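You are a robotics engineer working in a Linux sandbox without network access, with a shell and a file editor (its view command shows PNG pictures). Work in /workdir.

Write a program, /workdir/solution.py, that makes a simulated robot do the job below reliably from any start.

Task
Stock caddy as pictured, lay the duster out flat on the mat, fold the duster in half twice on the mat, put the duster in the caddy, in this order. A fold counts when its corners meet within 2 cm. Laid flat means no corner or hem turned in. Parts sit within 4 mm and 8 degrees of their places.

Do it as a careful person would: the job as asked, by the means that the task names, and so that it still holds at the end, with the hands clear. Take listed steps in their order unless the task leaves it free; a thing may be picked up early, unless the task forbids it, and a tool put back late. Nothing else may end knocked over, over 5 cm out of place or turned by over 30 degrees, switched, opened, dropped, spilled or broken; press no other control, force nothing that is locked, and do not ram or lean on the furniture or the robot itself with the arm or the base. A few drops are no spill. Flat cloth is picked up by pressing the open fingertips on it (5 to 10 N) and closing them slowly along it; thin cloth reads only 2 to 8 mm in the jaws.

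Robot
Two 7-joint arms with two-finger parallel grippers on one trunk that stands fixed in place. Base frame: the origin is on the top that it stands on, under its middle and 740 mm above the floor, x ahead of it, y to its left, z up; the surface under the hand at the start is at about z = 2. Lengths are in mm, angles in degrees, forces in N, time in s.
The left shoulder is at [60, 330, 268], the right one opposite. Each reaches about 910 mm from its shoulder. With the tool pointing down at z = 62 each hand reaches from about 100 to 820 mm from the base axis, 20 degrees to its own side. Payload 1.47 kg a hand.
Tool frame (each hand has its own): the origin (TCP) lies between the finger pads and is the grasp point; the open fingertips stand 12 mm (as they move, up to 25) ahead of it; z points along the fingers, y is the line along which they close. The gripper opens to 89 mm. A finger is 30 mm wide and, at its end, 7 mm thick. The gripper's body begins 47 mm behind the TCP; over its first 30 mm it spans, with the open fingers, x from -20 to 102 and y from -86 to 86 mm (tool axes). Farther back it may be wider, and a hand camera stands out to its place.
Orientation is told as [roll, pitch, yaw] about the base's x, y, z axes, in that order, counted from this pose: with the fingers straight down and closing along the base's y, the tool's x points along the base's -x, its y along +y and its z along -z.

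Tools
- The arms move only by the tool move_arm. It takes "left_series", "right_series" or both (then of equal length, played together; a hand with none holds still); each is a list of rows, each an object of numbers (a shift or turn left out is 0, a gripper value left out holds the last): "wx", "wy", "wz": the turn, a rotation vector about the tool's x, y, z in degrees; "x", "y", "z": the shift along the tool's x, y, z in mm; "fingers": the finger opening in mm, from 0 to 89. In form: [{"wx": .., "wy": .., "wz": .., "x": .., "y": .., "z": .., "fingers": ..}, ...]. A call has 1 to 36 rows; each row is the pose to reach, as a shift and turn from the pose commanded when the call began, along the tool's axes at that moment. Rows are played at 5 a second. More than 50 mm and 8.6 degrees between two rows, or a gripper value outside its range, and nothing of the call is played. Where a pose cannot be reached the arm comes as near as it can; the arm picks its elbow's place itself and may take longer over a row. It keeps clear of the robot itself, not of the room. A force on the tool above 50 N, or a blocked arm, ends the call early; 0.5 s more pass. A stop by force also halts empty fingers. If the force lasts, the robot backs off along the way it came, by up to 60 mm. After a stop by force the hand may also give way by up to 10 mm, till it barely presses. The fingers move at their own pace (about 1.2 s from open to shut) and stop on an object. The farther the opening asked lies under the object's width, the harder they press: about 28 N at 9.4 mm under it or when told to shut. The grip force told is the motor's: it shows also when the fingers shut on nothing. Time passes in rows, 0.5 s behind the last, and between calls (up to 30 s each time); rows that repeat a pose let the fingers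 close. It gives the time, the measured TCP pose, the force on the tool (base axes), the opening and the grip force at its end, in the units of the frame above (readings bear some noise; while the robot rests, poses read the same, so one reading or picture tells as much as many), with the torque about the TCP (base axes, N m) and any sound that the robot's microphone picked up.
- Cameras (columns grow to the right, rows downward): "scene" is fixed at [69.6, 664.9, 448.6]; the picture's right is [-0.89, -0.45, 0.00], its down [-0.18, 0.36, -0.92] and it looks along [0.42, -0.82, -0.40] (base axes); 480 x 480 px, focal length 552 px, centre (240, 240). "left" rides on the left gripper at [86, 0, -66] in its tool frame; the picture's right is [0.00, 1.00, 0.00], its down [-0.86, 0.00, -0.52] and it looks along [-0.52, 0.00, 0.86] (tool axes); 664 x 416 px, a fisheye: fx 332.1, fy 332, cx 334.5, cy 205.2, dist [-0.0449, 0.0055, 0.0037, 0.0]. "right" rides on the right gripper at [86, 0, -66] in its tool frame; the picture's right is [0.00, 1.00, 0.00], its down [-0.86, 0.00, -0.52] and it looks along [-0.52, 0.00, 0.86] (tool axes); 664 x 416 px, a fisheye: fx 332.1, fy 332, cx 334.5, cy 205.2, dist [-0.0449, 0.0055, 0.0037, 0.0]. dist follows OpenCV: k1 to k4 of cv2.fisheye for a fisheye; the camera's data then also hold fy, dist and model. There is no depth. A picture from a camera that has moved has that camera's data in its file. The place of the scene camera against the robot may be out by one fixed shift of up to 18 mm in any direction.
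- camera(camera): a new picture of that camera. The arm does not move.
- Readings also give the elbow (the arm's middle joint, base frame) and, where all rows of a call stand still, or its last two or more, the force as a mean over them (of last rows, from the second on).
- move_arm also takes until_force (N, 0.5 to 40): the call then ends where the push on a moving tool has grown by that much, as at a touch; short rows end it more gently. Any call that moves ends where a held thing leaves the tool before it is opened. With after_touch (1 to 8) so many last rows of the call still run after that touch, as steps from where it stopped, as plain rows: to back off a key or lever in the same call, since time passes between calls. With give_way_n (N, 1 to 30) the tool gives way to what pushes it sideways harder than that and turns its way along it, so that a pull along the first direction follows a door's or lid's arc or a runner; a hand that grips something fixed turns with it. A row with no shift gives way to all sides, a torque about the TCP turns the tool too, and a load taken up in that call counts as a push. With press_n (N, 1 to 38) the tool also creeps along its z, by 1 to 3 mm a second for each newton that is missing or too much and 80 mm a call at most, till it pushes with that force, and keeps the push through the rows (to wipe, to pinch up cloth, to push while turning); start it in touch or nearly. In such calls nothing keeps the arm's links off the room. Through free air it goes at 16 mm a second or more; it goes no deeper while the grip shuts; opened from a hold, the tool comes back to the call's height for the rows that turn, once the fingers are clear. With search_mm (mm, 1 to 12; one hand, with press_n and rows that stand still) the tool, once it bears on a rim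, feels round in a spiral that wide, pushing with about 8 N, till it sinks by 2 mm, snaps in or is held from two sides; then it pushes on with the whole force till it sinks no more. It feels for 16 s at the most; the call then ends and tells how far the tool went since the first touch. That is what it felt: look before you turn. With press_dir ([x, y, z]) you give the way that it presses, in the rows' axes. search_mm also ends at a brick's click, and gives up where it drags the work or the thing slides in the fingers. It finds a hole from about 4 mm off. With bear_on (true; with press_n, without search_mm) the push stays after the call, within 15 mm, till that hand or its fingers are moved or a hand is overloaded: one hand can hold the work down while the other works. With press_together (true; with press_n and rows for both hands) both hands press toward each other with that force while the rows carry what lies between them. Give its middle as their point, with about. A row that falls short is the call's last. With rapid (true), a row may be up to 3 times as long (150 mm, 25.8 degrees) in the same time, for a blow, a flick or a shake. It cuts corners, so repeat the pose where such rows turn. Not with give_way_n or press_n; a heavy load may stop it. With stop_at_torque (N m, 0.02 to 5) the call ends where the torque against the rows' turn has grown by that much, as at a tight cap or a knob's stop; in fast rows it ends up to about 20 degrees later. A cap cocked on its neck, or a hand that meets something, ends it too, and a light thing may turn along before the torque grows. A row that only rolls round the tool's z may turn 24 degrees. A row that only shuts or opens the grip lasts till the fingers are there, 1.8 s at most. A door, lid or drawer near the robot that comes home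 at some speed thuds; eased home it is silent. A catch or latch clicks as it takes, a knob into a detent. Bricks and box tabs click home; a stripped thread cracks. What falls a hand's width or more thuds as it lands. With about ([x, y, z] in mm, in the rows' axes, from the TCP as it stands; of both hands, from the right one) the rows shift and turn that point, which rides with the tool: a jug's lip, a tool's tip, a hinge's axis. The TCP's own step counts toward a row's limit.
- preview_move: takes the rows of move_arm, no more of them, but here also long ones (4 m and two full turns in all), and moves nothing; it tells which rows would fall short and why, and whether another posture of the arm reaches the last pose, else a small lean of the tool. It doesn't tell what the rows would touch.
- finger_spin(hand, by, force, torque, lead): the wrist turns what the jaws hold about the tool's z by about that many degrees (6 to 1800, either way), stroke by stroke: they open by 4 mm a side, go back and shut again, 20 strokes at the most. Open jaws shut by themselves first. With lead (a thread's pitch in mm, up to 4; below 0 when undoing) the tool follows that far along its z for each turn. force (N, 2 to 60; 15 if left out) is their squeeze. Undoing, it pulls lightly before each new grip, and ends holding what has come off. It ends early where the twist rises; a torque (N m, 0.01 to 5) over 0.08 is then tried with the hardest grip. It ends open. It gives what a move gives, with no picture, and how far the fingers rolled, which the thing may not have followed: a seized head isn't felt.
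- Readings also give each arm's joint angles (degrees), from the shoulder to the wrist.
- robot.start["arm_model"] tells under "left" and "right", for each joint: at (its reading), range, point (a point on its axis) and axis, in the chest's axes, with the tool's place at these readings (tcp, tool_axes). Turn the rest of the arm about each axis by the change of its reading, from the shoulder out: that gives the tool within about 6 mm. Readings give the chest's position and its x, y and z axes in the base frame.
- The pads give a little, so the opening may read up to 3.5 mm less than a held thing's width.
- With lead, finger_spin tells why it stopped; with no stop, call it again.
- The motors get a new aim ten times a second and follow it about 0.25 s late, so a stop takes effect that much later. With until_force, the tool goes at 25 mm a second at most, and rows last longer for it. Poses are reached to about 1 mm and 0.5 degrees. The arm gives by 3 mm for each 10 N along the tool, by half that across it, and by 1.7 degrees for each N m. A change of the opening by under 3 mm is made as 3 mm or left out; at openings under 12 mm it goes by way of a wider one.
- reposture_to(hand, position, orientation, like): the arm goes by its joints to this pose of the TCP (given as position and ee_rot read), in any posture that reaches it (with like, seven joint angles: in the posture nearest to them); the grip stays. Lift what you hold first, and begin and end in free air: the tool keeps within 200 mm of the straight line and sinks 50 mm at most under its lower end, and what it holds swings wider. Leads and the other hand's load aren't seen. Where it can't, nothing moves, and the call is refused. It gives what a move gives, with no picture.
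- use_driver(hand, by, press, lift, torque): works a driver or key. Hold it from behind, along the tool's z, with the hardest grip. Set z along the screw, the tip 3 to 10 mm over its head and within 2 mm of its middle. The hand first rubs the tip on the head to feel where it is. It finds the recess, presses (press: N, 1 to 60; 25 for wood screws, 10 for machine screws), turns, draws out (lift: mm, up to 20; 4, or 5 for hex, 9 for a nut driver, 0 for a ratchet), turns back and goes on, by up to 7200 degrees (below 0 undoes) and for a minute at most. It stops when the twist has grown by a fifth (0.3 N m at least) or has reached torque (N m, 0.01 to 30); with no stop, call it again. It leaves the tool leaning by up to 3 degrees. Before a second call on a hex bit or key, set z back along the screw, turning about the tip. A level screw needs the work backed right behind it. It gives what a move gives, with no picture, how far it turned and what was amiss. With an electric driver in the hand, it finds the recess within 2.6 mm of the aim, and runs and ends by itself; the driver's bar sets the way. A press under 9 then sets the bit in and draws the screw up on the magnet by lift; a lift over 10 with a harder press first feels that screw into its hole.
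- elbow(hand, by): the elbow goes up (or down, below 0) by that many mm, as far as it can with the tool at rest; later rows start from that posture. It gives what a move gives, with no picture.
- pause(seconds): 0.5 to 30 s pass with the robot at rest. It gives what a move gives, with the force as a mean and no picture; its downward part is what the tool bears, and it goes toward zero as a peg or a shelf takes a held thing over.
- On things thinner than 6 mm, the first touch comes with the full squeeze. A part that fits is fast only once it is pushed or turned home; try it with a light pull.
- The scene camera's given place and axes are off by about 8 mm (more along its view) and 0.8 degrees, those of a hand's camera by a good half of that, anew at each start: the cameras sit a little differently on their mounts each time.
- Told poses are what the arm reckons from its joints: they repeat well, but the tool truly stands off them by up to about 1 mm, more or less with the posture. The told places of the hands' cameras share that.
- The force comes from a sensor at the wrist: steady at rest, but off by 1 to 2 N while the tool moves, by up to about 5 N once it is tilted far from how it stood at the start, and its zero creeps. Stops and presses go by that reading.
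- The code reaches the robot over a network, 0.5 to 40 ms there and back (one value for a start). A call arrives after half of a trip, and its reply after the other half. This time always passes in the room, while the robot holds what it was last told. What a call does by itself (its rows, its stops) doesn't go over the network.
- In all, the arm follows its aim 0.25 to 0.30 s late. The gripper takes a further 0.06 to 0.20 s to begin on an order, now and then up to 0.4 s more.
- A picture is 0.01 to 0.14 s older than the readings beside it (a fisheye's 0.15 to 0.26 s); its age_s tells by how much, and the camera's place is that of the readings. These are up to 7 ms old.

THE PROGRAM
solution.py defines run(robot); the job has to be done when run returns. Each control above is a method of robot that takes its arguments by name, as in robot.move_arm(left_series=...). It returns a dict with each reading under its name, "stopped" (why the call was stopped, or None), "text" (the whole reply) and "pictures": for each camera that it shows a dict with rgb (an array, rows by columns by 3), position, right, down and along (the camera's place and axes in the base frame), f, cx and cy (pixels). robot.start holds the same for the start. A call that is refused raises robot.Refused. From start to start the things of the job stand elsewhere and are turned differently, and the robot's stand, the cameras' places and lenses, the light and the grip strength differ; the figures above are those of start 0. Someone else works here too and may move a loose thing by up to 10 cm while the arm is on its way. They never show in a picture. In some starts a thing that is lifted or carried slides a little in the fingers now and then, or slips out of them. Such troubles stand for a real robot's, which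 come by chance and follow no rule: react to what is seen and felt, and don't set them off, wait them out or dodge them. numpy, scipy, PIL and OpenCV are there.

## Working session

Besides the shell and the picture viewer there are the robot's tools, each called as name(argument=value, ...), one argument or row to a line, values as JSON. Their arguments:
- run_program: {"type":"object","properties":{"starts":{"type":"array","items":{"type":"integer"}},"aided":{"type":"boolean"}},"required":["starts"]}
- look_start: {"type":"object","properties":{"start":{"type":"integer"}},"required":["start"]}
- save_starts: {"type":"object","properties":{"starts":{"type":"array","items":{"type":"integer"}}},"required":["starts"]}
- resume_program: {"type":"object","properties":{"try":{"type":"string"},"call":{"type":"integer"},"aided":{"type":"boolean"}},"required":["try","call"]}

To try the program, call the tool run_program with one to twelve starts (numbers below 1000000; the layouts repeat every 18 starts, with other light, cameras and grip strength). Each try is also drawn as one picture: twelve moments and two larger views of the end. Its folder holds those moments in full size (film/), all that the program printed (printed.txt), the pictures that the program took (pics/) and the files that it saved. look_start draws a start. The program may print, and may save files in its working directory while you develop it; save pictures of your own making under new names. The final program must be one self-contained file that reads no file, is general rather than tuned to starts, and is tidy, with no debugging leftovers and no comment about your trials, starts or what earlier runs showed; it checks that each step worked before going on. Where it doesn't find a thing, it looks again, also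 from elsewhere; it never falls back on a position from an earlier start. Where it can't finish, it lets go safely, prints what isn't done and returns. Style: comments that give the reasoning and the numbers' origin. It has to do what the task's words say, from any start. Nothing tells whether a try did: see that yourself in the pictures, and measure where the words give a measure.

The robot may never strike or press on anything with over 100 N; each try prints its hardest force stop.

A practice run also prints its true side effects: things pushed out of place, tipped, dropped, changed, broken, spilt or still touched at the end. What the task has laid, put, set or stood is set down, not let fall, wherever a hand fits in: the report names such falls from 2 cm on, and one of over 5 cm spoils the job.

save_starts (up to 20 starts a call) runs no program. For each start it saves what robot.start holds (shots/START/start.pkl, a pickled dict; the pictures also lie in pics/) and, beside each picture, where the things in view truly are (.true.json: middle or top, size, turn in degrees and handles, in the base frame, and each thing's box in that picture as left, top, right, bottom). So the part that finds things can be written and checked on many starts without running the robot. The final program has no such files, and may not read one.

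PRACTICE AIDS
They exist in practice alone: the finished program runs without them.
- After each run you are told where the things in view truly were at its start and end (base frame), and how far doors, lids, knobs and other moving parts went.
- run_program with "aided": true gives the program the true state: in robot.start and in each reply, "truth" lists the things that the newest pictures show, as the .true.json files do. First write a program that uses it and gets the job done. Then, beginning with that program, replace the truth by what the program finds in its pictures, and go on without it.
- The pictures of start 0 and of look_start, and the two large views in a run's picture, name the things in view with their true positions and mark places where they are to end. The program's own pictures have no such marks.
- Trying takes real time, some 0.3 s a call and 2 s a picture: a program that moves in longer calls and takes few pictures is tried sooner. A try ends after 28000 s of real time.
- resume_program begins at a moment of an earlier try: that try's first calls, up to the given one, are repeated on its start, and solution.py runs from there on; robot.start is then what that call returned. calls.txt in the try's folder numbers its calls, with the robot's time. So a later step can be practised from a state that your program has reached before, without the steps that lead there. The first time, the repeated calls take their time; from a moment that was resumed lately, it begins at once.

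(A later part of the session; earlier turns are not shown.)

View /workdir/v/sc.png

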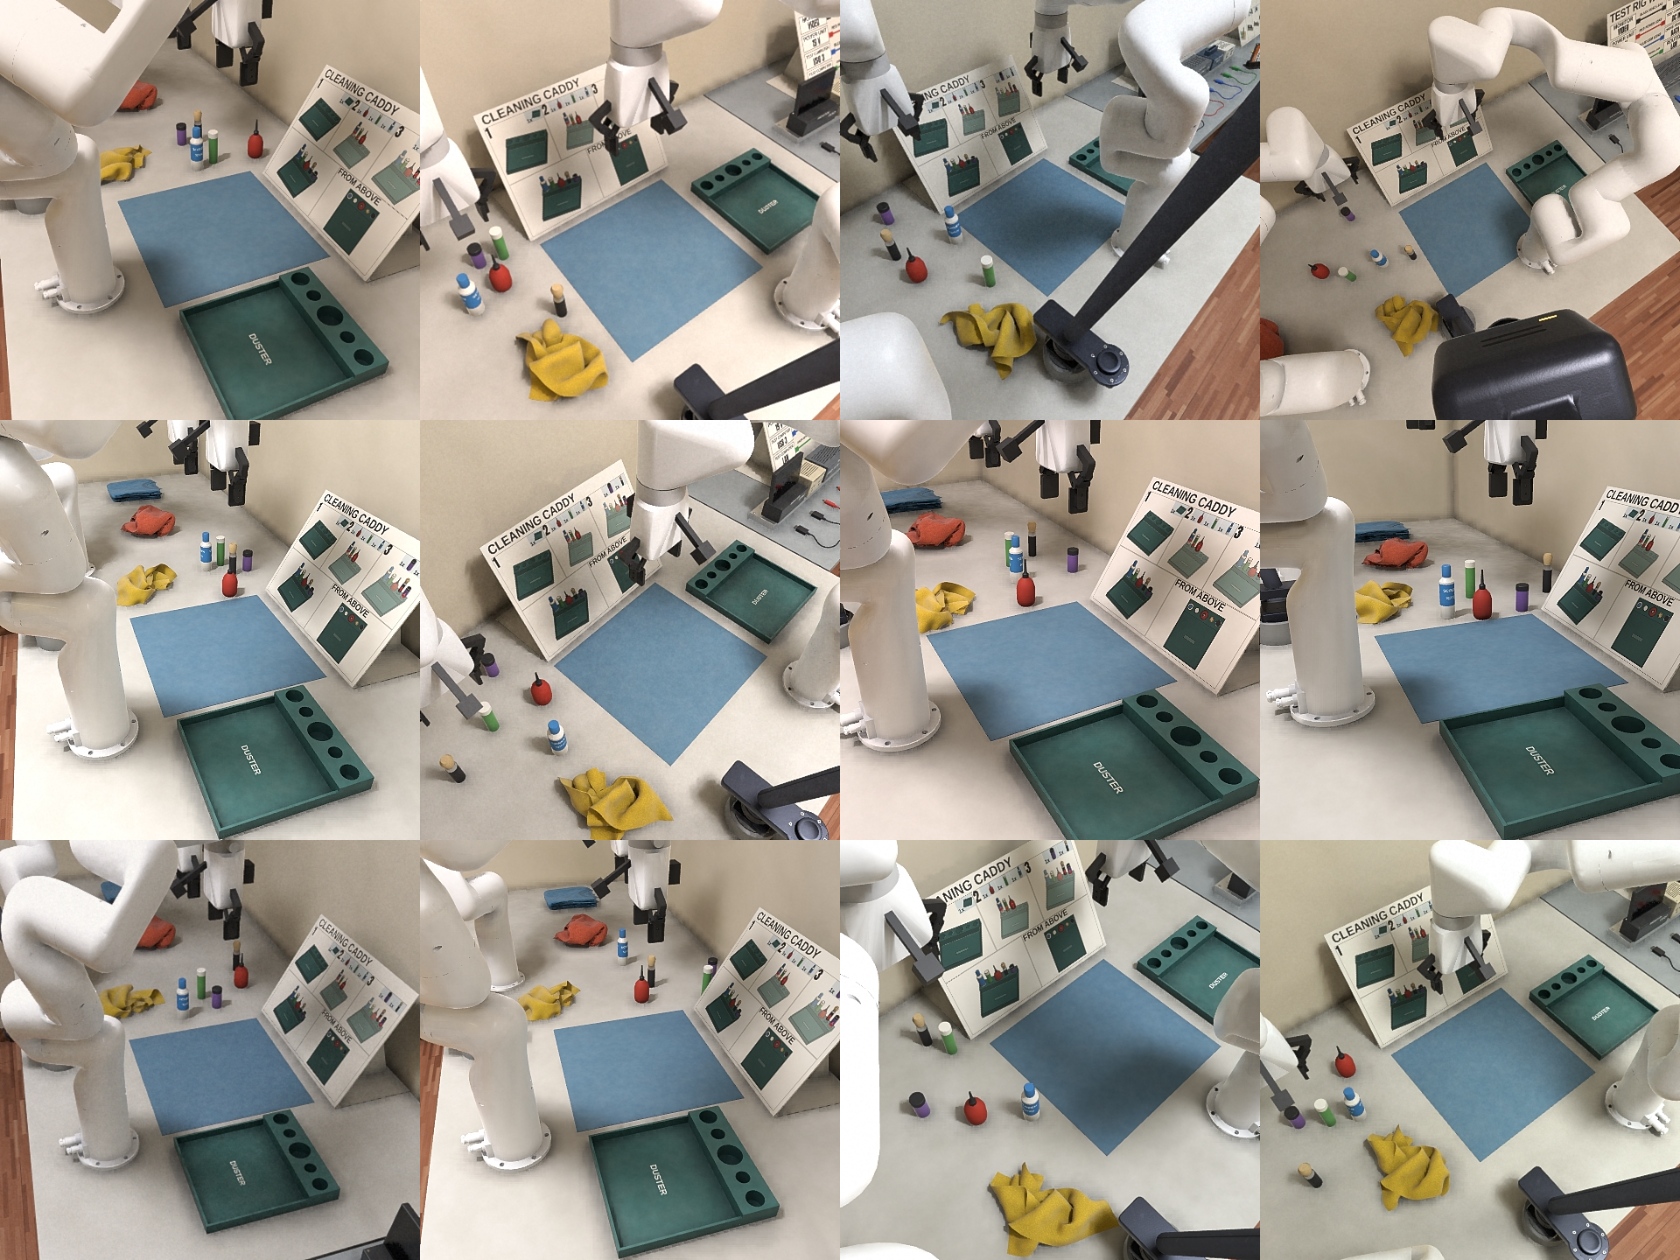

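```bash
mkdir -p /workdir/dev; cd /workdir; cat > dev/base0.py <<'EOF'
import numpy as np, cv2, time, json, pickle
from scipy.spatial.transform import Rotation as Rot, Slerp
R0=np.diag([-1.,1,-1])
def rpy2R(r): return Rot.from_euler('xyz',r,degrees=True).as_matrix()@R0
def R2rpy(R): return Rot.from_matrix(R@R0.T).as_euler('xyz',degrees=True)
class Bot:
    def __init__(s,robot):
        s.r=robot; s.last=robot.start
    def pose(s,h): return np.array(s.last[h+'_position'],float), rpy2R(s.last[h+'_ee_rot'])
    def upd(s,rep):
        s.last={**s.last,**rep}; return rep
    def rows(s,h,path):
        p0,Q0=s.pose(h); out=[]
        for p,Q,f in path:
            d=Q0.T@(p-p0); w=Rot.from_matrix(Q0.T@Q).as_rotvec(degrees=True)
            row=dict(x=d[0],y=d[1],z=d[2],wx=w[0],wy=w[1],wz=w[2])
            if f is not None: row['fingers']=f
            out.append({k:float(v) for k,v in row.items()})
        return out
    def go(s,step=40,**kw):
        tg={h:kw.pop(h) for h in('left','right') if h in kw}
        n=1; P={}
        for h,t in tg.items():
            p0,Q0=s.pose(h); p=np.array(t[0],float); Q=Q0 if len(t)<2 or t[1] is None else rpy2R(t[1])
            w=Rot.from_matrix(Q0.T@Q).as_rotvec()
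            n=max(n,int(np.ceil(np.linalg.norm(p-p0)/step)),int(np.ceil(np.degrees(np.linalg.norm(w))/8)))
            P[h]=(p0,Q0,p,w,t[2] if len(t)>2 else None)
        for a in range(0,n,36):
            ser={}
            for h,(p0,Q0,p,w,f) in P.items():
                ser[h+'_series']=s.rows(h,[(p0+(p-p0)*k/n,Q0@Rot.from_rotvec(w*k/n).as_matrix(),f) for k in range(a+1,min(n,a+36)+1)])
            rep=s.upd(s.r.move_arm(**ser,**kw))
            if rep['stopped']: print('STOP',rep['stopped']); break
        return rep
    def show(s,h):
        L=s.last; print(round(L['t'],1),h,L[h+'_position'],L[h+'_ee_rot'],'F',L[h+'_force'],'open',L[h+'_opening'],L[h+'_finger_force'],'q',L[h+'_joint angles'])
    def cam(s,c):
        rep=s.r.camera(camera=c); s.upd(rep); return rep['pictures'][c]
    def duster(s):
        for t in s.last.get('truth',[]):
            if t['name']=='duster': return t
EOF
cat > dev/e1.py <<'EOF'
def run(robot):
    b=Bot(robot); t0=time.time()
    print(robot.start.keys()); print(robot.start['truth'])
    rep=b.go(right=([380,-156,330],[0,-35,0]))
    print(rep['text']); print(rep.keys(), rep['pictures'].keys(), time.time()-t0)
    rep=b.r.camera(camera='right'); print(rep['text'],rep.keys(), time.time()-t0)
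    b.go(right=([470,-156,260],[0,-20,0])); b.show('right'); b.cam('right')
    b.go(right=([400,-300,260],[0,0,-60])); b.show('right')
    b.go(right=([410,-450,200],[0,0,-90])); b.show('right'); b.cam('right')
    b.go(right=([410,-470,120],[0,0,-90])); b.show('right'); b.cam('right')
    print(b.last['truth'])
    b.go(left=([250,200,250],[0,0,90])); b.show('left'); b.cam('left')
    print(b.last['truth'])
    for y in (0,-150,-250):
        pass
    rows=b.rows('right',[(np.array([x,-330+yy,60.]),rpy2R([0,0,-90]),None) for x,yy in [(300,0),(260,0),(240,0),(220,0),(200,0),(180,0),(160,0)]])
    print(b.r.preview_move(right_series=rows))
    print(time.time()-t0)
EOF
cat dev/base0.py dev/e1.py > solution.py
```

```text
(no output)
```

run_program(
  starts=[0],
  aided=true,
)

```text
start 0: the program ran to its end; ended at 11 s after 12 calls; force stops 0; side effects: none; picture: runs/003_start0/film.png
truly, at the start (base frame, mm): screen spray middle [449.0, 274.0, 58.0], turned 85.0 degrees; swab tube middle [626.0, 182.0, 45.0], turned -84.0 degrees; air blower middle [498.0, 130.0, 54.0], turned -149.0 degrees; keyboard brush middle [426.0, 58.0, 48.0], turned -137.0 degrees; putty pot middle [402.0, 115.0, 30.0], turned 148.0 degrees; duster middle [184.0, 205.0, 17.0], its own corners [[280.0, 258.0, 1.0], [250.0, 203.0, 29.0], [96.0, 129.0, 1.0], [108.0, 250.0, 17.0]], 25% lying open; mat top [347.0, -150.0, 2.0], turned -90.0 degrees; caddy top [288.0, -475.0, 4.0], turned -90.0 degrees; leaflet middle [643.0, -158.0, 133.0], turned -89.0 degrees
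truly, at the end (base frame, mm): screen spray middle [449.0, 274.0, 58.0], turned 85.0 degrees; swab tube middle [626.0, 182.0, 45.0], turned -84.0 degrees; air blower middle [498.0, 130.0, 54.0], turned -149.0 degrees; keyboard brush middle [426.0, 58.0, 48.0], turned -137.0 degrees; putty pot middle [402.0, 115.0, 30.0], turned 148.0 degrees; duster middle [184.0, 205.0, 17.0], its own corners [[280.0, 258.0, 1.0], [250.0, 203.0, 29.0], [96.0, 129.0, 1.0], [108.0, 250.0, 17.0]], 25% lying open; mat top [347.0, -150.0, 2.0], turned -90.0 degrees; caddy top [288.0, -475.0, 4.0], turned -90.0 degrees; caddy middle [317.0, -475.0, 15.0], turned -90.0 degrees; black plug middle [339.0, -779.0, 6.0], turned -90.0 degrees; leaflet middle [643.0, -158.0, 133.0], turned -89.0 degrees; black video lead middle [264.0, -825.0, 3.0]; black plug middle [339.0, -871.0, 6.0], turned -90.0 degrees
[315.0, -871.0, 6.0], [315.0, -779.0, 6.0]], 'top_z': 6.0}, {'name': 'black plug', 'centre': [339.0, -871.0, 6.0], 'size': [20.0, 11.0, 51.0], 'yaw': -90.0, 'tilt': 90, 'foot_top_z': [0.0, 11.0]}]
{'stopped': None, 'text': 'right hand would fall short: row 4, 5, 6, 7 (row 4: joint 4 at its end (1 is at the shoulder); short by 6.0 mm and 0.0 degrees; no clear posture reaches the last pose from here)', 'right hand would fall short': 'row 4, 5, 6, 7 (row 4: joint 4 at its end (1 is at the shoulder); short by 6.0 mm and 0.0 degrees; no clear posture reaches the last pose from here)', 'truth': [{'name': 'screen spray', 'centre': [449.0, 274.0, 58.0], 'size': [32.0, 32.0, 116.0], 'yaw': 85.0, 'tilt': 0, 'foot_top_z': [0.0, 116.0]}, {'name': 'swab tube', 'centre': [626.0, 182.0, 45.0], 'size': [25.0, 25.0, 90.0], 'yaw': -84.0, 'tilt': 0, 'foot_top_z': [0.0, 90.0]}, {'name': 'air blower', 'centre':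 [498.0, 130.0, 54.0], 'size': [42.0, 42.0, 108.0], 'yaw': -149.0, 'tilt': 0, 'foot_top_z': [0.0, 108.0]}, {'name': 'keyboard brush', 'centre': [426.0, 58.0, 48.0], 'size': [24.0, 24.0, 96.0], 'yaw': -137.0, 'tilt': 0, 'foot_top_z': [0.0, 96.0]}, {'name': 'putty pot', 'centre': [402.0, 115.0, 30.0], 'size': [29.0, 29.0, 60.0], 'yaw': 148.0, 'tilt': 0, 'foot_top_z': [0.0, 60.0]}, {'name': 'duster', 'centre': [184.0, 205.0, 17.0], 'corners': [[96.0, 129.0, 1.0], [189.0, 121.0, 2.0], [280.0, 258.0, 1.0], [108.0, 250.0, 17.0]], 'top_z': 50.0, 'own_corners': [[280.0, 258.0, 1.0], [250.0, 203.0, 29.0], [96.0, 129.0, 1.0], [108.0, 250.0, 17.0]], 'lies_open': 0.25}, {'name': 'mat', 'top': [347.0, -150.0, 2.0], 'size': [356.0, 346.0], 'yaw': -90.0}, {'name': 'caddy', 'top': [288.0, -475.0, 4.0], 'size': [216.0, 188.0], 'yaw': -90.0}, {'name': 'caddy', 'centre': [317.0, -475.0, 15.0], 'size': [226.0, 256.0, 30.0], 'yaw': -90.0, 'tilt': 0, 'foot_top_z': [0.0, 30.0]}, {'name': 'black plug', 'centre': [339.0, -779.0, 6.0], 'size': [20.0, 11.0, 51.0], 'yaw': -90.0, 'tilt': 90, 'foot_top_z': [0.0, 11.0]}, {'name': 'leaflet', 'centre': [643.0, -158.0, 133.0], 'size': [420.0, 193.0, 265.0], 'yaw': -89.0, 'tilt': 0, 'foot_top_z': [0.0, 265.0]}, {'name': 'black video lead', 'centre': [264.0, -825.0, 3.0], 'corners': [[250.0, -768.0, 2.0], [247.0, -878.0, 2.0], [315.0, -871.0, 6.0], [315.0, -779.0, 6.0]], 'top_z': 6.0}, {'name': 'black plug', 'centre': [339.0, -871.0, 6.0], 'size': [20.0, 11.0, 51.0], 'yaw': -90.0, 'tilt': 90, 'foot_top_z': [0.0, 11.0]}], 'pictures': {}}
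19.663291215896606
```

```bash
cd /workdir; ls runs/003_start0 runs/003_start0/pics runs/003_start0/film; cat runs/003_start0/calls.txt | cut -c1-200; cut -c1-330 runs/003_start0/printed.txt; cat > dev/mont.py <<'EOF'
import sys,cv2,numpy as np
out=sys.argv[1]; nc=int(sys.argv[2]); sc=float(sys.argv[3]); fs=sys.argv[4:]
ims=[]
for f in fs:
    im=cv2.imread(f); im=cv2.resize(im,None,fx=sc,fy=sc,interpolation=cv2.INTER_AREA if sc<1 else cv2.INTER_CUBIC)
    cv2.putText(im,f.split('/')[-1][:-4],(3,14),0,.5,(0,0,255),1); ims.append(im)
H=max(i.shape[0] for i in ims); W=max(i.shape[1] for i in ims)
nr=-(-len(ims)//nc); M=np.zeros((H*nr,W*nc,3),np.uint8)
for k,i in enumerate(ims): M[k//nc*H:k//nc*H+i.shape[0],k%nc*W:k%nc*W+i.shape[1]]=i
cv2.imwrite(out,M)
EOF
python3 dev/mont.py v/a.png 2 1 $(ls runs/003_start0/pics/*.png | tail -5)
```

```text
runs/003_start0:
calls.txt
film
film.png
pics
printed.txt
solution.py

runs/003_start0/film:
00_0s.png
01_0s.png
02_5s.png
03_5s.png
04_5s.png
05_5s.png
06_11s.png
07_11s.png
08_11s.png
09_11s.png
10_11s.png
11_11s.png

runs/003_start0/pics:
000_left.json
000_left.png
000_right.json
000_right.png
000_scene.json
000_scene.png
002_right.json
002_right.png
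004_right.json
004_right.png
008_right.json
008_right.png
010_right.json
010_right.png
013_left.json
013_left.png
1 1.6 s move_arm
2 1.6 s camera
3 2.9 s move_arm
4 2.9 s camera
5 5.0 s move_arm
6 6.7 s move_arm
7 6.8 s camera
8 7.9 s move_arm
9 7.9 s camera
10 10.9 s move_arm
11 10.9 s camera
12 10.9 s preview_move
dict_keys(['stopped', 'text', 't', 'left_position', 'left_ee_rot', 'left_force', 'left_ft_torque', 'left_opening', 'left_finger_force', 'left_joint angles', 'left_elbow', 'right_position', 'right_ee_rot', 'right_force', 'right_ft_torque', 'right_opening', 'right_finger_force', 'right_joint angles', 'right_elbow', 'chest position
[{'name': 'screen spray', 'centre': [449.0, 274.0, 58.0], 'size': [32.0, 32.0, 116.0], 'yaw': 85.0, 'tilt': 0, 'foot_top_z': [0.0, 116.0]}, {'name': 'swab tube', 'centre': [626.0, 182.0, 45.0], 'size': [25.0, 25.0, 90.0], 'yaw': -84.0, 'tilt': 0, 'foot_top_z': [0.0, 90.0]}, {'name': 'air blower', 'centre': [498.0, 130.0, 54.0], 
t: 1.6
left_position: [418.5, 197.5, 252.0]
left_ee_rot: [0.0, 0.0, 0.0]
left_force: [0.0, -0.1, -0.1]
left_ft_torque: [0.02, -0.01, 0.0]
left_opening: 88.8
left_finger_force: 0.0
left_joint angles: [37.8, -18.5, -15.7, 131.0, -5.3, 66.9, -155.0]
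left_elbow: [33.0, 369.1, 562.1]
right_position: [380.1, -155.7, 330.7]
right_ee_rot: [-0.2, -34.9, -0.1]
right_force: [-0.2, 0.1, 0.2]
right_ft_torque: [-0.01, 0.0, -0.01]
right_opening: 88.8
right_finger_force: 0.0
right_joint angles: [51.1, -45.2, -8.6, 147.7, -36.6, 55.8, -120.8]
right_elbow: [-41.0, -468.1, 511.2]
right joints allow a turn about the tool's z of: [360.0, -70.0]
chest position: [0.1, 0.0, 268.2]
chest axes: [[1.0, 0.0, 0.0], [0.0, 1.0, 0.0], [0.0, 0.0, 1.0]]
dict_keys(['stopped', 'text', 't', 'left_position', 'left_ee_rot', 'left_force', 'left_ft_torque', 'left_opening', 'left_finger_force', 'left_joint angles', 'left_elbow', 'right_position', 'right_ee_rot', 'right_force', 'right_ft_torque', 'right_opening', 'right_finger_force', 'right_joint angles', 'right_elbow', "right joints a
taken dict_keys(['stopped', 'text', 'taken', 'truth', 'pictures']) 3.2945613861083984
2.9 right [470.6, -156.2, 259.2] [0.1, -20.1, 0.0] F [-0.6, 0.3, -0.3] open 88.8 0.1 q [55.5, -20.3, -26.9, 135.6, -25.5, 47.3, -136.5]
5.0 right [399.5, -300.3, 260.3] [0.1, 0.1, -60.1] F [0.4, -0.3, -0.1] open 88.8 0.0 q [38.3, -30.4, -28.0, 136.4, -14.4, 71.5, -101.6]
6.7 right [410.1, -450.4, 200.1] [-0.2, -0.2, -89.6] F [-0.3, 0.2, 0.0] open 88.8 0.0 q [26.6, -23.3, -42.1, 138.6, -18.0, 60.6, -94.3]
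7.9 right [410.8, -469.3, 120.5] [0.1, 0.0, -90.0] F [-0.4, -0.3, 0.1] open 88.8 0.1 q [28.7, -12.4, -50.5, 144.8, -13.7, 43.9, -101.2]
[{'name': 'screen spray', 'centre': [449.0, 274.0, 58.0], 'size': [32.0, 32.0, 116.0], 'yaw': 85.0, 'tilt': 0, 'foot_top_z': [0.0, 116.0]}, {'name': 'swab tube', 'centre': [626.0, 182.0, 45.0], 'size': [25.0, 25.0, 90.0], 'yaw': -84.0, 'tilt': 0, 'foot_top_z': [0.0, 90.0]}, {'name': 'air blower', 'centre': [498.0, 130.0, 54.0], 
10.9 left [250.0, 200.2, 250.0] [0.1, 0.2, 90.2] F [0.2, 0.2, -0.8] open 88.8 0.0 q [22.5, -52.3, 8.6, 153.3, 7.2, 78.7, -63.4]
[{'name': 'screen spray', 'centre': [449.0, 274.0, 58.0], 'size': [32.0, 32.0, 116.0], 'yaw': 85.0, 'tilt': 0, 'foot_top_z': [0.0, 116.0]}, {'name': 'swab tube', 'centre': [626.0, 182.0, 45.0], 'size': [25.0, 25.0, 90.0], 'yaw': -84.0, 'tilt': 0, 'foot_top_z': [0.0, 90.0]}, {'name': 'air blower', 'centre': [498.0, 130.0, 54.0], 
{'stopped': None, 'text': 'right hand would fall short: row 4, 5, 6, 7 (row 4: joint 4 at its end (1 is at the shoulder); short by 6.0 mm and 0.0 degrees; no clear posture reaches the last pose from here)', 'right hand would fall short': 'row 4, 5, 6, 7 (row 4: joint 4 at its end (1 is at the shoulder); short by 6.0 mm and 0.0 d
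19.663291215896606
```

View /workdir/v/a.png

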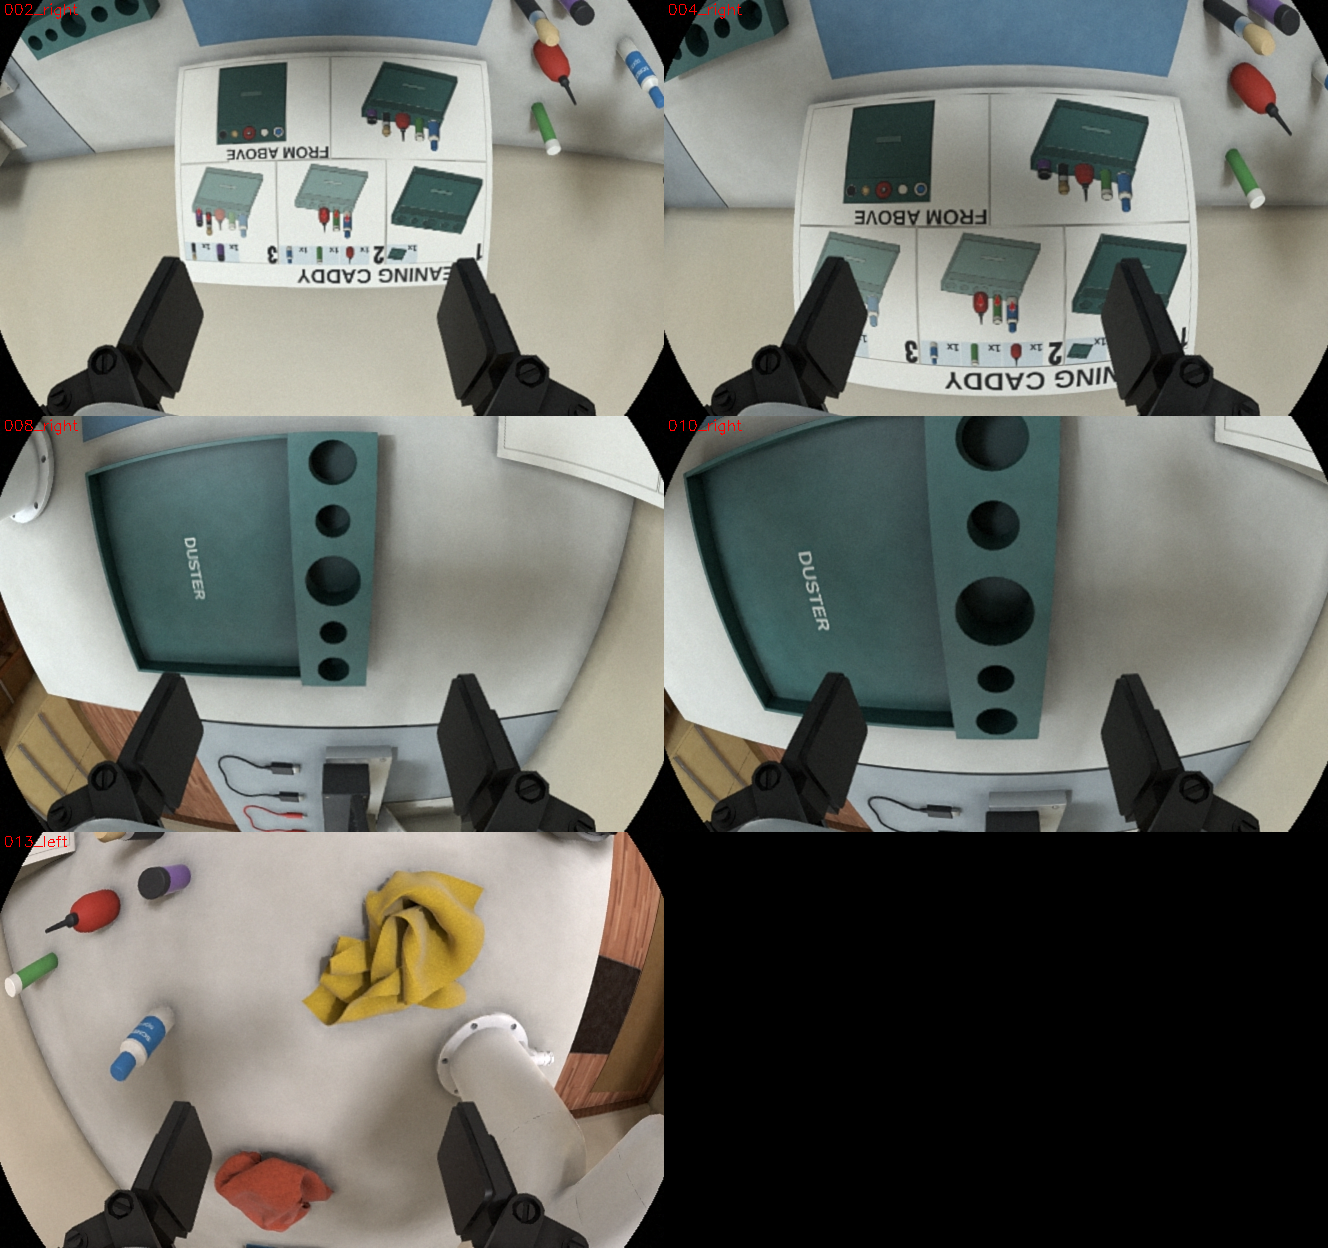

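View /workdir/runs/003_start0/film.png

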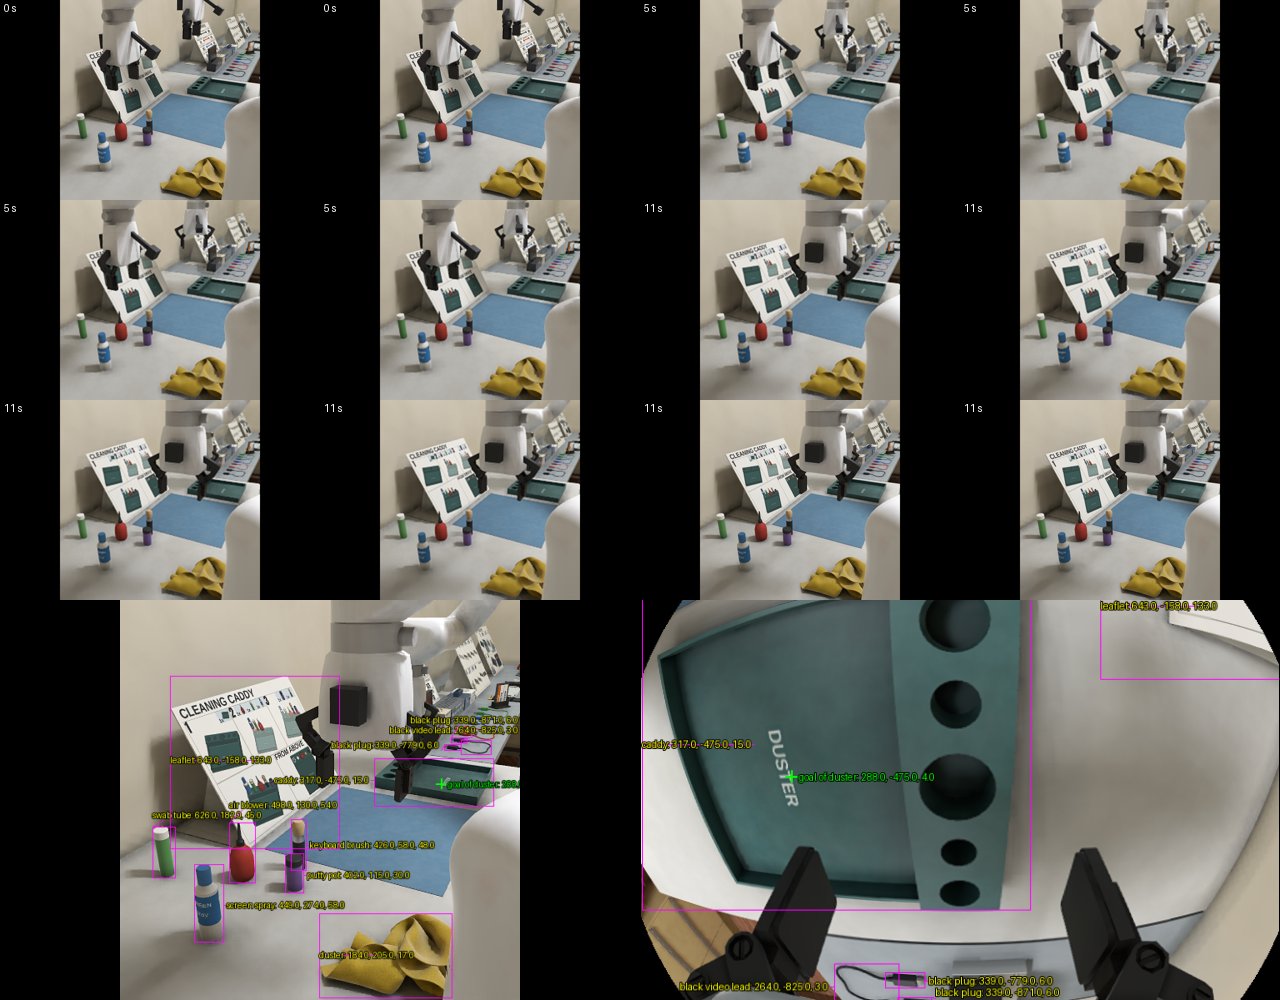

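```bash
cd /workdir; cat > dev/geo.py <<'EOF'
import numpy as np, cv2, json
def load(png):
    c=json.load(open(png[:-4]+'.json')); c['rgb']=cv2.imread(png)[:,:,::-1].copy()
    for k in('position','right','down','along'): c[k]=np.array(c[k],float)
    return c
def project(c,P):
    d=np.asarray(P,float)-c['position']; x=d@c['right']; y=d@c['down']; z=d@c['along']
    if c.get('model')=='fisheye':
        r=np.hypot(x,y)+1e-9; th=np.arctan2(r,z); k=c['dist']; t2=th*th
        td=th*(1+t2*(k[0]+t2*(k[1]+t2*(k[2]+t2*k[3]))))
        return np.stack([c['cx']+c['f']*td*x/r,c['cy']+c['fy']*td*y/r],-1)
    return np.stack([c['cx']+c['f']*x/z,c['cy']+c['f']*y/z],-1)
def ortho(c,x0,x1,y0,y1,z,res=1.):
    xs=np.arange(x1,x0,-res); ys=np.arange(y1,y0,-res)
    X,Y=np.meshgrid(xs,ys,indexing='ij'); uv=project(c,np.stack([X,Y,np.full_like(X,z)],-1)).astype(np.float32)
    return cv2.remap(c['rgb'],uv[...,0],uv[...,1],cv2.INTER_LINEAR)
EOF
python3 -c "
import sys; sys.path.insert(0,'dev')
from geo import *
o=[]
for n in ('008','010'):
    c=load(f'runs/003_start0/pics/{n}_right.png'); im=ortho(c,350,450,-600,-350,30,.25); o.append(im)
    g=cv2.GaussianBlur(im[:,:,1],(0,0),2)
    m=(g<0.8*np.median(g[150:250,:][g[150:250]>70])).astype(np.uint8)
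    n_,l,st,ce=cv2.connectedComponentsWithStats(m)
    for k in range(1,n_):
        if st[k,4]>3000: print(450-ce[k,1]*.25,-350-ce[k,0]*.25,st[k,2]*.25,st[k,3]*.25)
c=load('runs/003_start0/pics/004_right.png'); o.append(cv2.resize(c['rgb'][::-1,::-1][10:340,120:550],(1000,767),interpolation=cv2.INTER_CUBIC))
cv2.imwrite('v/a.png',np.vstack(o)[:,:,::-1])
"
```

```text
441.11350574712645 -438.4412356321839 135.25 10.25
408.55827381414485 -472.0596032916699 44.75 48.25
407.2378457814661 -379.02973720608577 34.25 34.0
408.9073845236066 -560.1778592125447 30.5 30.5
408.62554112554113 -519.560606060606 25.25 25.5
407.71265053396957 -423.03030561236085 26.75 26.25
367.8129144539526 -514.3262251327628 148.75 28.5
402.51386253182136 -366.0907313121962 47.5 100.0
409.84059269212105 -473.3361605643265 44.75 54.25
408.628427990092 -560.9958864118896 30.0 30.0
407.63746470920387 -424.09590626764543 26.5 26.5
408.4561287768835 -520.4575471698113 24.25 24.75
364.37364620938627 -553.1096109924114 35.25 28.0
370.77597819114817 -450.8446848212724 110.75 18.25
```

View /workdir/v/a.png

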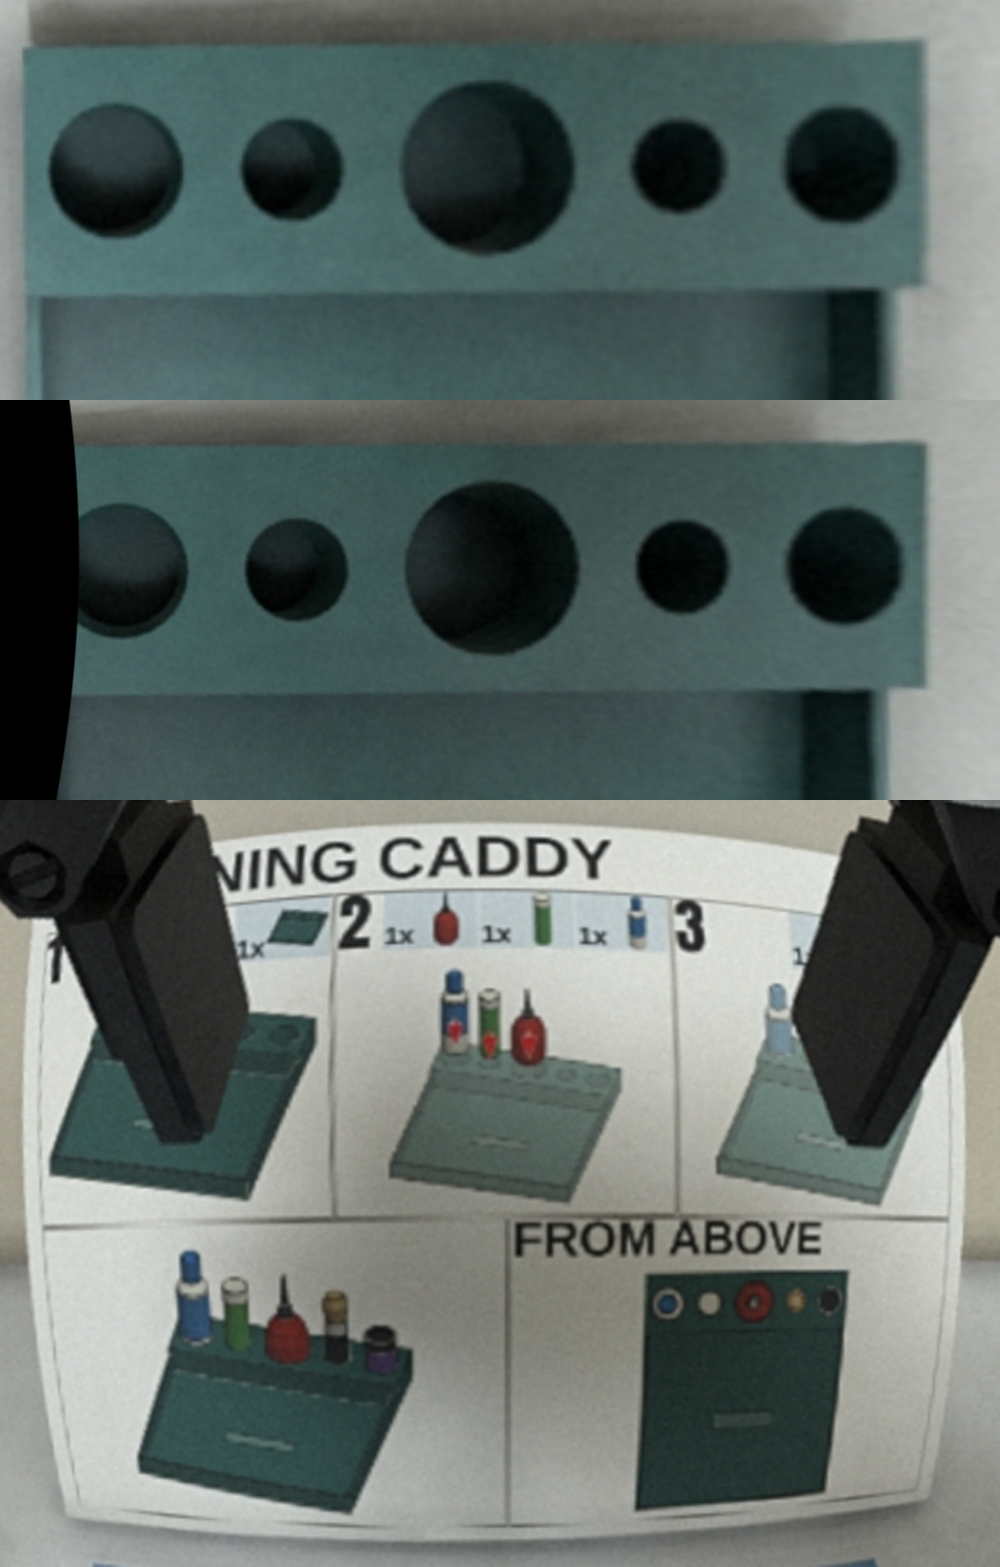

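```bash
cd /workdir; cat >> dev/base0.py <<'EOF'
    def dus(s,tag=''):
        d=s.duster()
        if d: print(tag,'t=%.0f real=%.0f'%(s.last['t'],time.time()-s.t0),'own',[[int(v) for v in c] for c in d['own_corners']],'open',d['lies_open'],'top',d['top_z'],{k:v for k,v in d.items() if k not in('name','own_corners','corners','lies_open','top_z','box','centre')})
    t0=time.time()
    def pinch(s,hs,w0,n=8,f=7):
        ser={h+'_series':[dict(fingers=w0)]*3 for h in hs}
        s.upd(s.r.move_arm(**ser,press_n=f))
        for h in hs: s.show(h)
        ser={h+'_series':[dict(fingers=float(w)) for w in list(np.linspace(w0,0,n))+[0,0]] for h in hs}
        rep=s.upd(s.r.move_arm(**ser,press_n=f))
        for h in hs: s.show(h)
        return rep
EOF
cat > dev/e2.py <<'EOF'
def run(robot):
    b=Bot(robot)
    b.go(right=([330,-250,330],[0,0,-90]),left=([280,240,250],[0,0,90]))
    b.dus()
    b.go(left=([265,243,40],[0,0,135],40)); b.show('left'); b.cam('left'); b.dus()
    rep=b.pinch(['left'],40); print(rep['text']); b.cam('left'); b.dus()
    b.go(left=([265,243,150],None),step=20); b.show('left'); b.dus('nopic'); b.cam('scene'); b.dus()
    b.go(left=([265,243,500],None),step=30); b.show('left'); b.cam('scene'); b.dus()
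    b.go(left=([300,-50,500],[0,0,90]),right=([330,-350,300],[0,-60,90-360*0]) if 0 else ([330,-330,330],[60,0,-90]),step=30); b.show('left'); b.show('right'); b.cam('scene'); b.cam('right'); b.dus()
    b.upd(robot.pause(seconds=2)); b.cam('right'); b.dus()
EOF
cat dev/base0.py dev/e2.py > solution.py
```

```text
(no output)
```

run_program(
  starts=[0],
  aided=true,
)

```text
start 0: the program ran to its end; ended at 24 s after 15 calls; force stops 0; side effects: none; picture: runs/004_start0/film.png
truly, at the start (base frame, mm): screen spray middle [449.0, 274.0, 58.0], turned 85.0 degrees; swab tube middle [626.0, 182.0, 45.0], turned -84.0 degrees; air blower middle [498.0, 130.0, 54.0], turned -149.0 degrees; keyboard brush middle [426.0, 58.0, 48.0], turned -137.0 degrees; putty pot middle [402.0, 115.0, 30.0], turned 148.0 degrees; duster middle [184.0, 205.0, 17.0], its own corners [[280.0, 258.0, 1.0], [250.0, 203.0, 29.0], [96.0, 129.0, 1.0], [108.0, 250.0, 17.0]], 25% lying open; mat top [347.0, -150.0, 2.0], turned -90.0 degrees; caddy top [288.0, -475.0, 4.0], turned -90.0 degrees; leaflet middle [643.0, -158.0, 133.0], turned -89.0 degrees
truly, at the end (base frame, mm): screen spray middle [449.0, 274.0, 58.0], turned 85.0 degrees; swab tube middle [626.0, 182.0, 45.0], turned -84.0 degrees; air blower middle [498.0, 130.0, 54.0], turned -149.0 degrees; keyboard brush middle [426.0, 58.0, 48.0], turned -137.0 degrees; putty pot middle [402.0, 115.0, 30.0], turned 148.0 degrees; duster middle [192.0, 210.0, 15.0], its own corners [[292.0, 273.0, 4.0], [269.0, 211.0, 14.0], [98.0, 125.0, 1.0], [113.0, 254.0, 16.0]], 27% lying open; mat top [347.0, -150.0, 2.0], turned -90.0 degrees; caddy top [288.0, -475.0, 4.0], turned -90.0 degrees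; caddy middle [317.0, -475.0, 15.0], turned -90.0 degrees; leaflet middle [643.0, -158.0, 133.0], turned -89.0 degrees
, [96, 129, 1], [108, 250, 17]] open 0.25 top 50.0 {}
4.7 left [265.0, 242.5, 40.8] [0.4, -0.3, 135.2] F [0.6, 0.0, 0.0] open 39.7 0.1 q [11.9, -26.2, 16.6, 177.6, 15.7, 29.0, -31.8]
 t=5 real=7 own [[280, 258, 1], [251, 202, 23], [96, 129, 1], [108, 250, 17]] open 0.25 top 50.0 {}
5.9 left [264.9, 242.3, 32.0] [0.3, -0.1, 135.0] F [0.3, 0.1, -0.4] open 39.7 0.0 q [12.0, -23.1, 16.8, 177.9, 15.9, 25.5, -31.9]
13.4 left [266.0, 241.3, 27.5] [0.1, -0.1, 135.2] F [-0.1, 1.1, 5.3] open 0.0 14.8 q [11.8, -21.2, 17.3, 177.7, 15.7, 23.6, -31.3]
t: 13.4
left_position: [266.0, 241.3, 27.5]
left_ee_rot: [0.1, -0.1, 135.2]
left_force: [-0.1, 1.1, 5.3]
left_mean force: [-0.59, 0.09, 6.74]
left_ft_torque: [0.0, 0.05, 0.0]
left_opening: 0.0
left_finger_force: 14.8
left_joint angles: [11.8, -21.2, 17.3, 177.7, 15.7, 23.6, -31.3]
left_elbow: [-1.0, 326.9, 558.9]
right_position: [329.9, -250.1, 330.1]
right_ee_rot: [0.1, 0.1, -89.9]
right_force: [-0.2, 0.1, -0.1]
right_mean force: [-0.19, 0.24, -0.18]
right_ft_torque: [-0.02, -0.02, 0.0]
right_opening: 88.8
right_finger_force: 0.1
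right_joint angles: [32.6, -39.9, -11.0, 133.7, -7.1, 85.5, -65.5]
right_elbow: [-59.0, -417.9, 525.9]
left joints allow a turn about the tool's z of: [200.0, -80.0]
chest position: [0.1, 0.0, 268.2]
chest axes: [[1.0, 0.0, 0.0001], [0.0, 1.0, 0.0], [-0.0001, 0.0, 1.0]]
 t=13 real=41 own [[293, 271, 3], [270, 213, 12], [98, 126, 1], [114, 254, 16]] open 0.27 top 44.0 {}
15.4 left [263.2, 244.1, 148.0] [0.1, -0.1, 135.2] F [0.1, 0.0, -0.8] open 0.0 14.6 q [11.3, -51.0, 12.3, 169.4, 10.9, 61.5, -31.0]
nopic t=15 real=46 own [[292, 273, 4], [269, 211, 14], [98, 125, 1], [113, 254, 16]] open 0.27 top 44.0 {}
 t=15 real=47 own [[292, 273, 4], [269, 211, 14], [98, 125, 1], [113, 254, 16]] open 0.27 top 44.0 {}
18.3 left [265.2, 244.6, 500.2] [0.1, -0.1, 135.3] F [0.2, 0.3, -0.6] open 0.0 14.5 q [8.3, -37.1, 6.5, 102.0, 4.4, 115.0, -29.4]
 t=18 real=51 own [[292, 273, 4], [269, 211, 14], [98, 125, 1], [113, 254, 16]] open 0.27 top 44.0 {}
21.1 left [298.8, -51.2, 500.4] [-0.1, 0.4, 90.0] F [0.4, 0.3, -0.7] open 0.0 14.2 q [26.0, 6.0, 36.0, 64.7, -3.6, 110.0, -29.4]
21.1 right [329.9, -329.9, 330.1] [59.9, -0.2, -89.9] F [-0.2, -0.1, -0.2] open 88.8 0.1 q [22.2, -110.0, -18.9, 181.1, -43.1, 53.7, -63.4]
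 t=21 real=56 own [[292, 273, 4], [269, 211, 14], [98, 125, 1], [113, 254, 16]] open 0.27 top 44.0 {}
 t=24 real=60 own [[292, 273, 4], [269, 211, 14], [98, 125, 1], [113, 254, 16]] open 0.27 top 44.0 {}
```

```bash
cd /workdir; ls runs/004_start0/pics/*.png; python3 dev/mont.py v/a.png 2 1 $(ls runs/004_start0/pics/*_left.png | tail -2) $(ls runs/004_start0/pics/*_scene.png | tail -3|head -1) $(ls runs/004_start0/pics/*_right.png | tail -1)
```

```text
runs/004_start0/pics/000_left.png
runs/004_start0/pics/000_right.png
runs/004_start0/pics/000_scene.png
runs/004_start0/pics/003_left.png
runs/004_start0/pics/008_left.png
runs/004_start0/pics/010_scene.png
runs/004_start0/pics/012_scene.png
runs/004_start0/pics/014_scene.png
runs/004_start0/pics/015_right.png
runs/004_start0/pics/017_right.png
```

View /workdir/v/a.png

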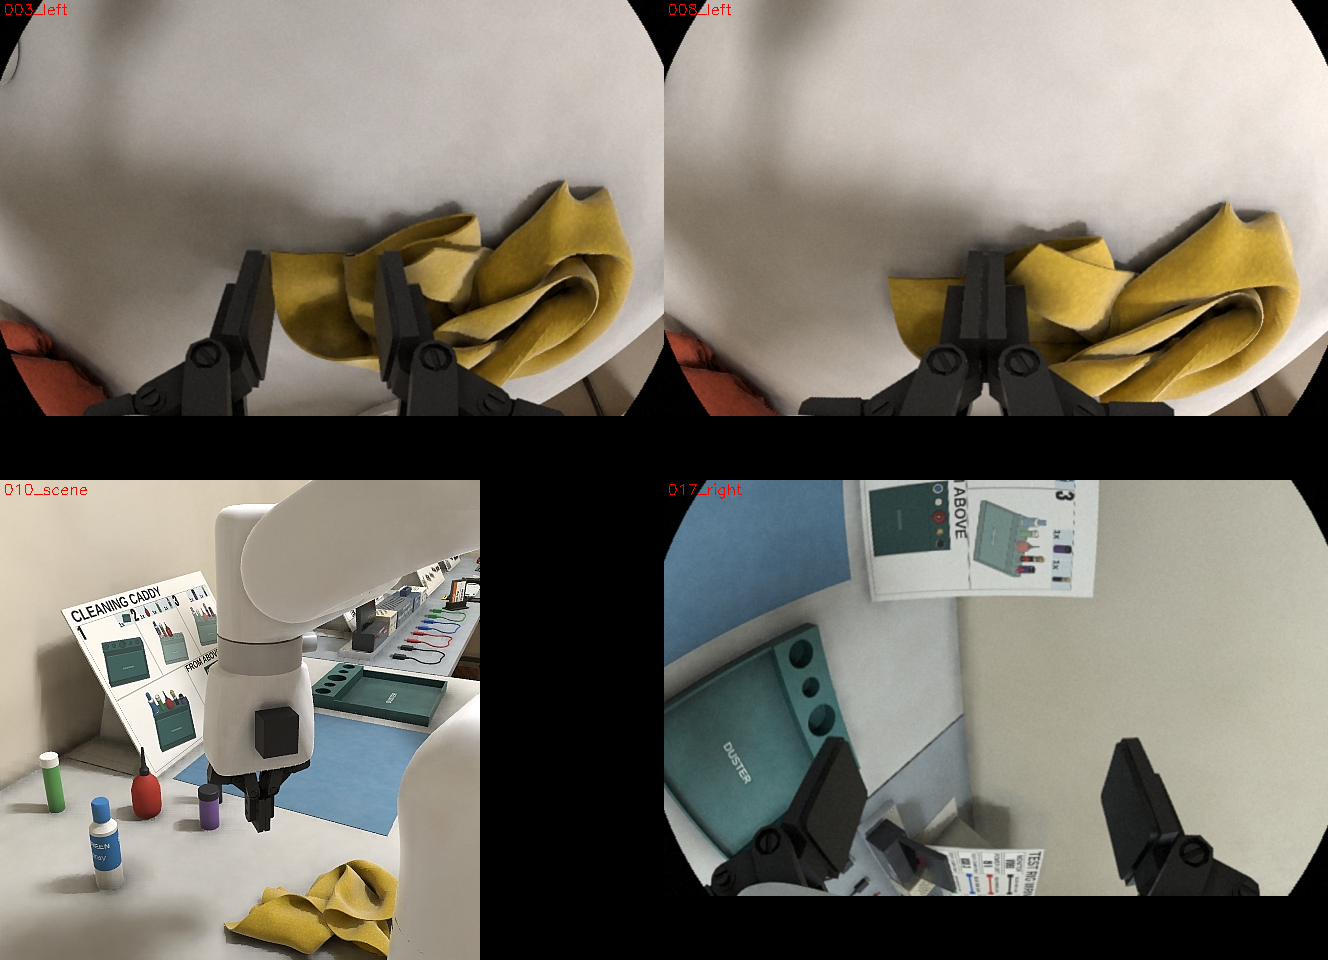

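```bash
cd /workdir; which gcc g++ cc clang; python3 -m pip list 2>/dev/null | head -40; cat >> dev/base0.py <<'EOF'
    def truth(s,n):
        for t in s.last['truth']:
            if t['name']==n: return t
    def pinch2(s,hs,seq,f=7):
        t=s.last['t']; r=time.time()
        s.upd(s.r.move_arm(**{h+'_series':[dict(z=5.*k) for k in range(1,9)] for h in hs},until_force=3.))
        for h in hs: s.show(h)
        ser={h+'_series':[dict(fingers=float(w)) for w in seq] for h in hs}
        rep=s.upd(s.r.move_arm(**ser,press_n=f))
        for h in hs: s.show(h)
        print('pinch sim %.1f real %.1f'%(s.last['t']-t,time.time()-r),rep['stopped'])
        return rep
EOF
cat > dev/e3.py <<'EOF'
def run(robot):
    b=Bot(robot)
    d=b.duster(); c=np.array(d['centre']); m=np.array(b.truth('mat')['top'])
    b.go(left=([380,330,330],[0,0,90]))
    b.go(right=([c[0]+15,c[1],200],[0,0,-30],60)); b.show('right'); b.dus()
    b.go(right=([c[0]+15,c[1],50],None,60))
    b.pinch2(['right'],[45,30,15,0,0]); b.dus()
    b.go(right=([c[0]+15,c[1],200],None),step=25); b.show('right'); b.dus()
    b.go(right=([m[0]-20,m[1]+60,420],[0,0,-90]),step=30); b.show('right'); b.dus()
    b.go(left=([m[0]-20,m[1]+400,330],[-40,0,0]) if 0 else ([m[0]+20,m[1]+380,300],R2rpy(Rot.from_euler('z',90,degrees=True).as_matrix()@rpy2R([0,0,0])))); b.cam('left'); b.cam('scene'); b.dus()
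EOF
cat dev/base0.py dev/e3.py > solution.py
```

```text
which: no gcc in (/usr/local/sbin:/usr/local/bin:/usr/sbin:/usr/bin:/sbin:/bin)
which: no g++ in (/usr/local/sbin:/usr/local/bin:/usr/sbin:/usr/bin:/sbin:/bin)
which: no cc in (/usr/local/sbin:/usr/local/bin:/usr/sbin:/usr/bin:/sbin:/bin)
which: no clang in (/usr/local/sbin:/usr/local/bin:/usr/sbin:/usr/bin:/sbin:/bin)
```

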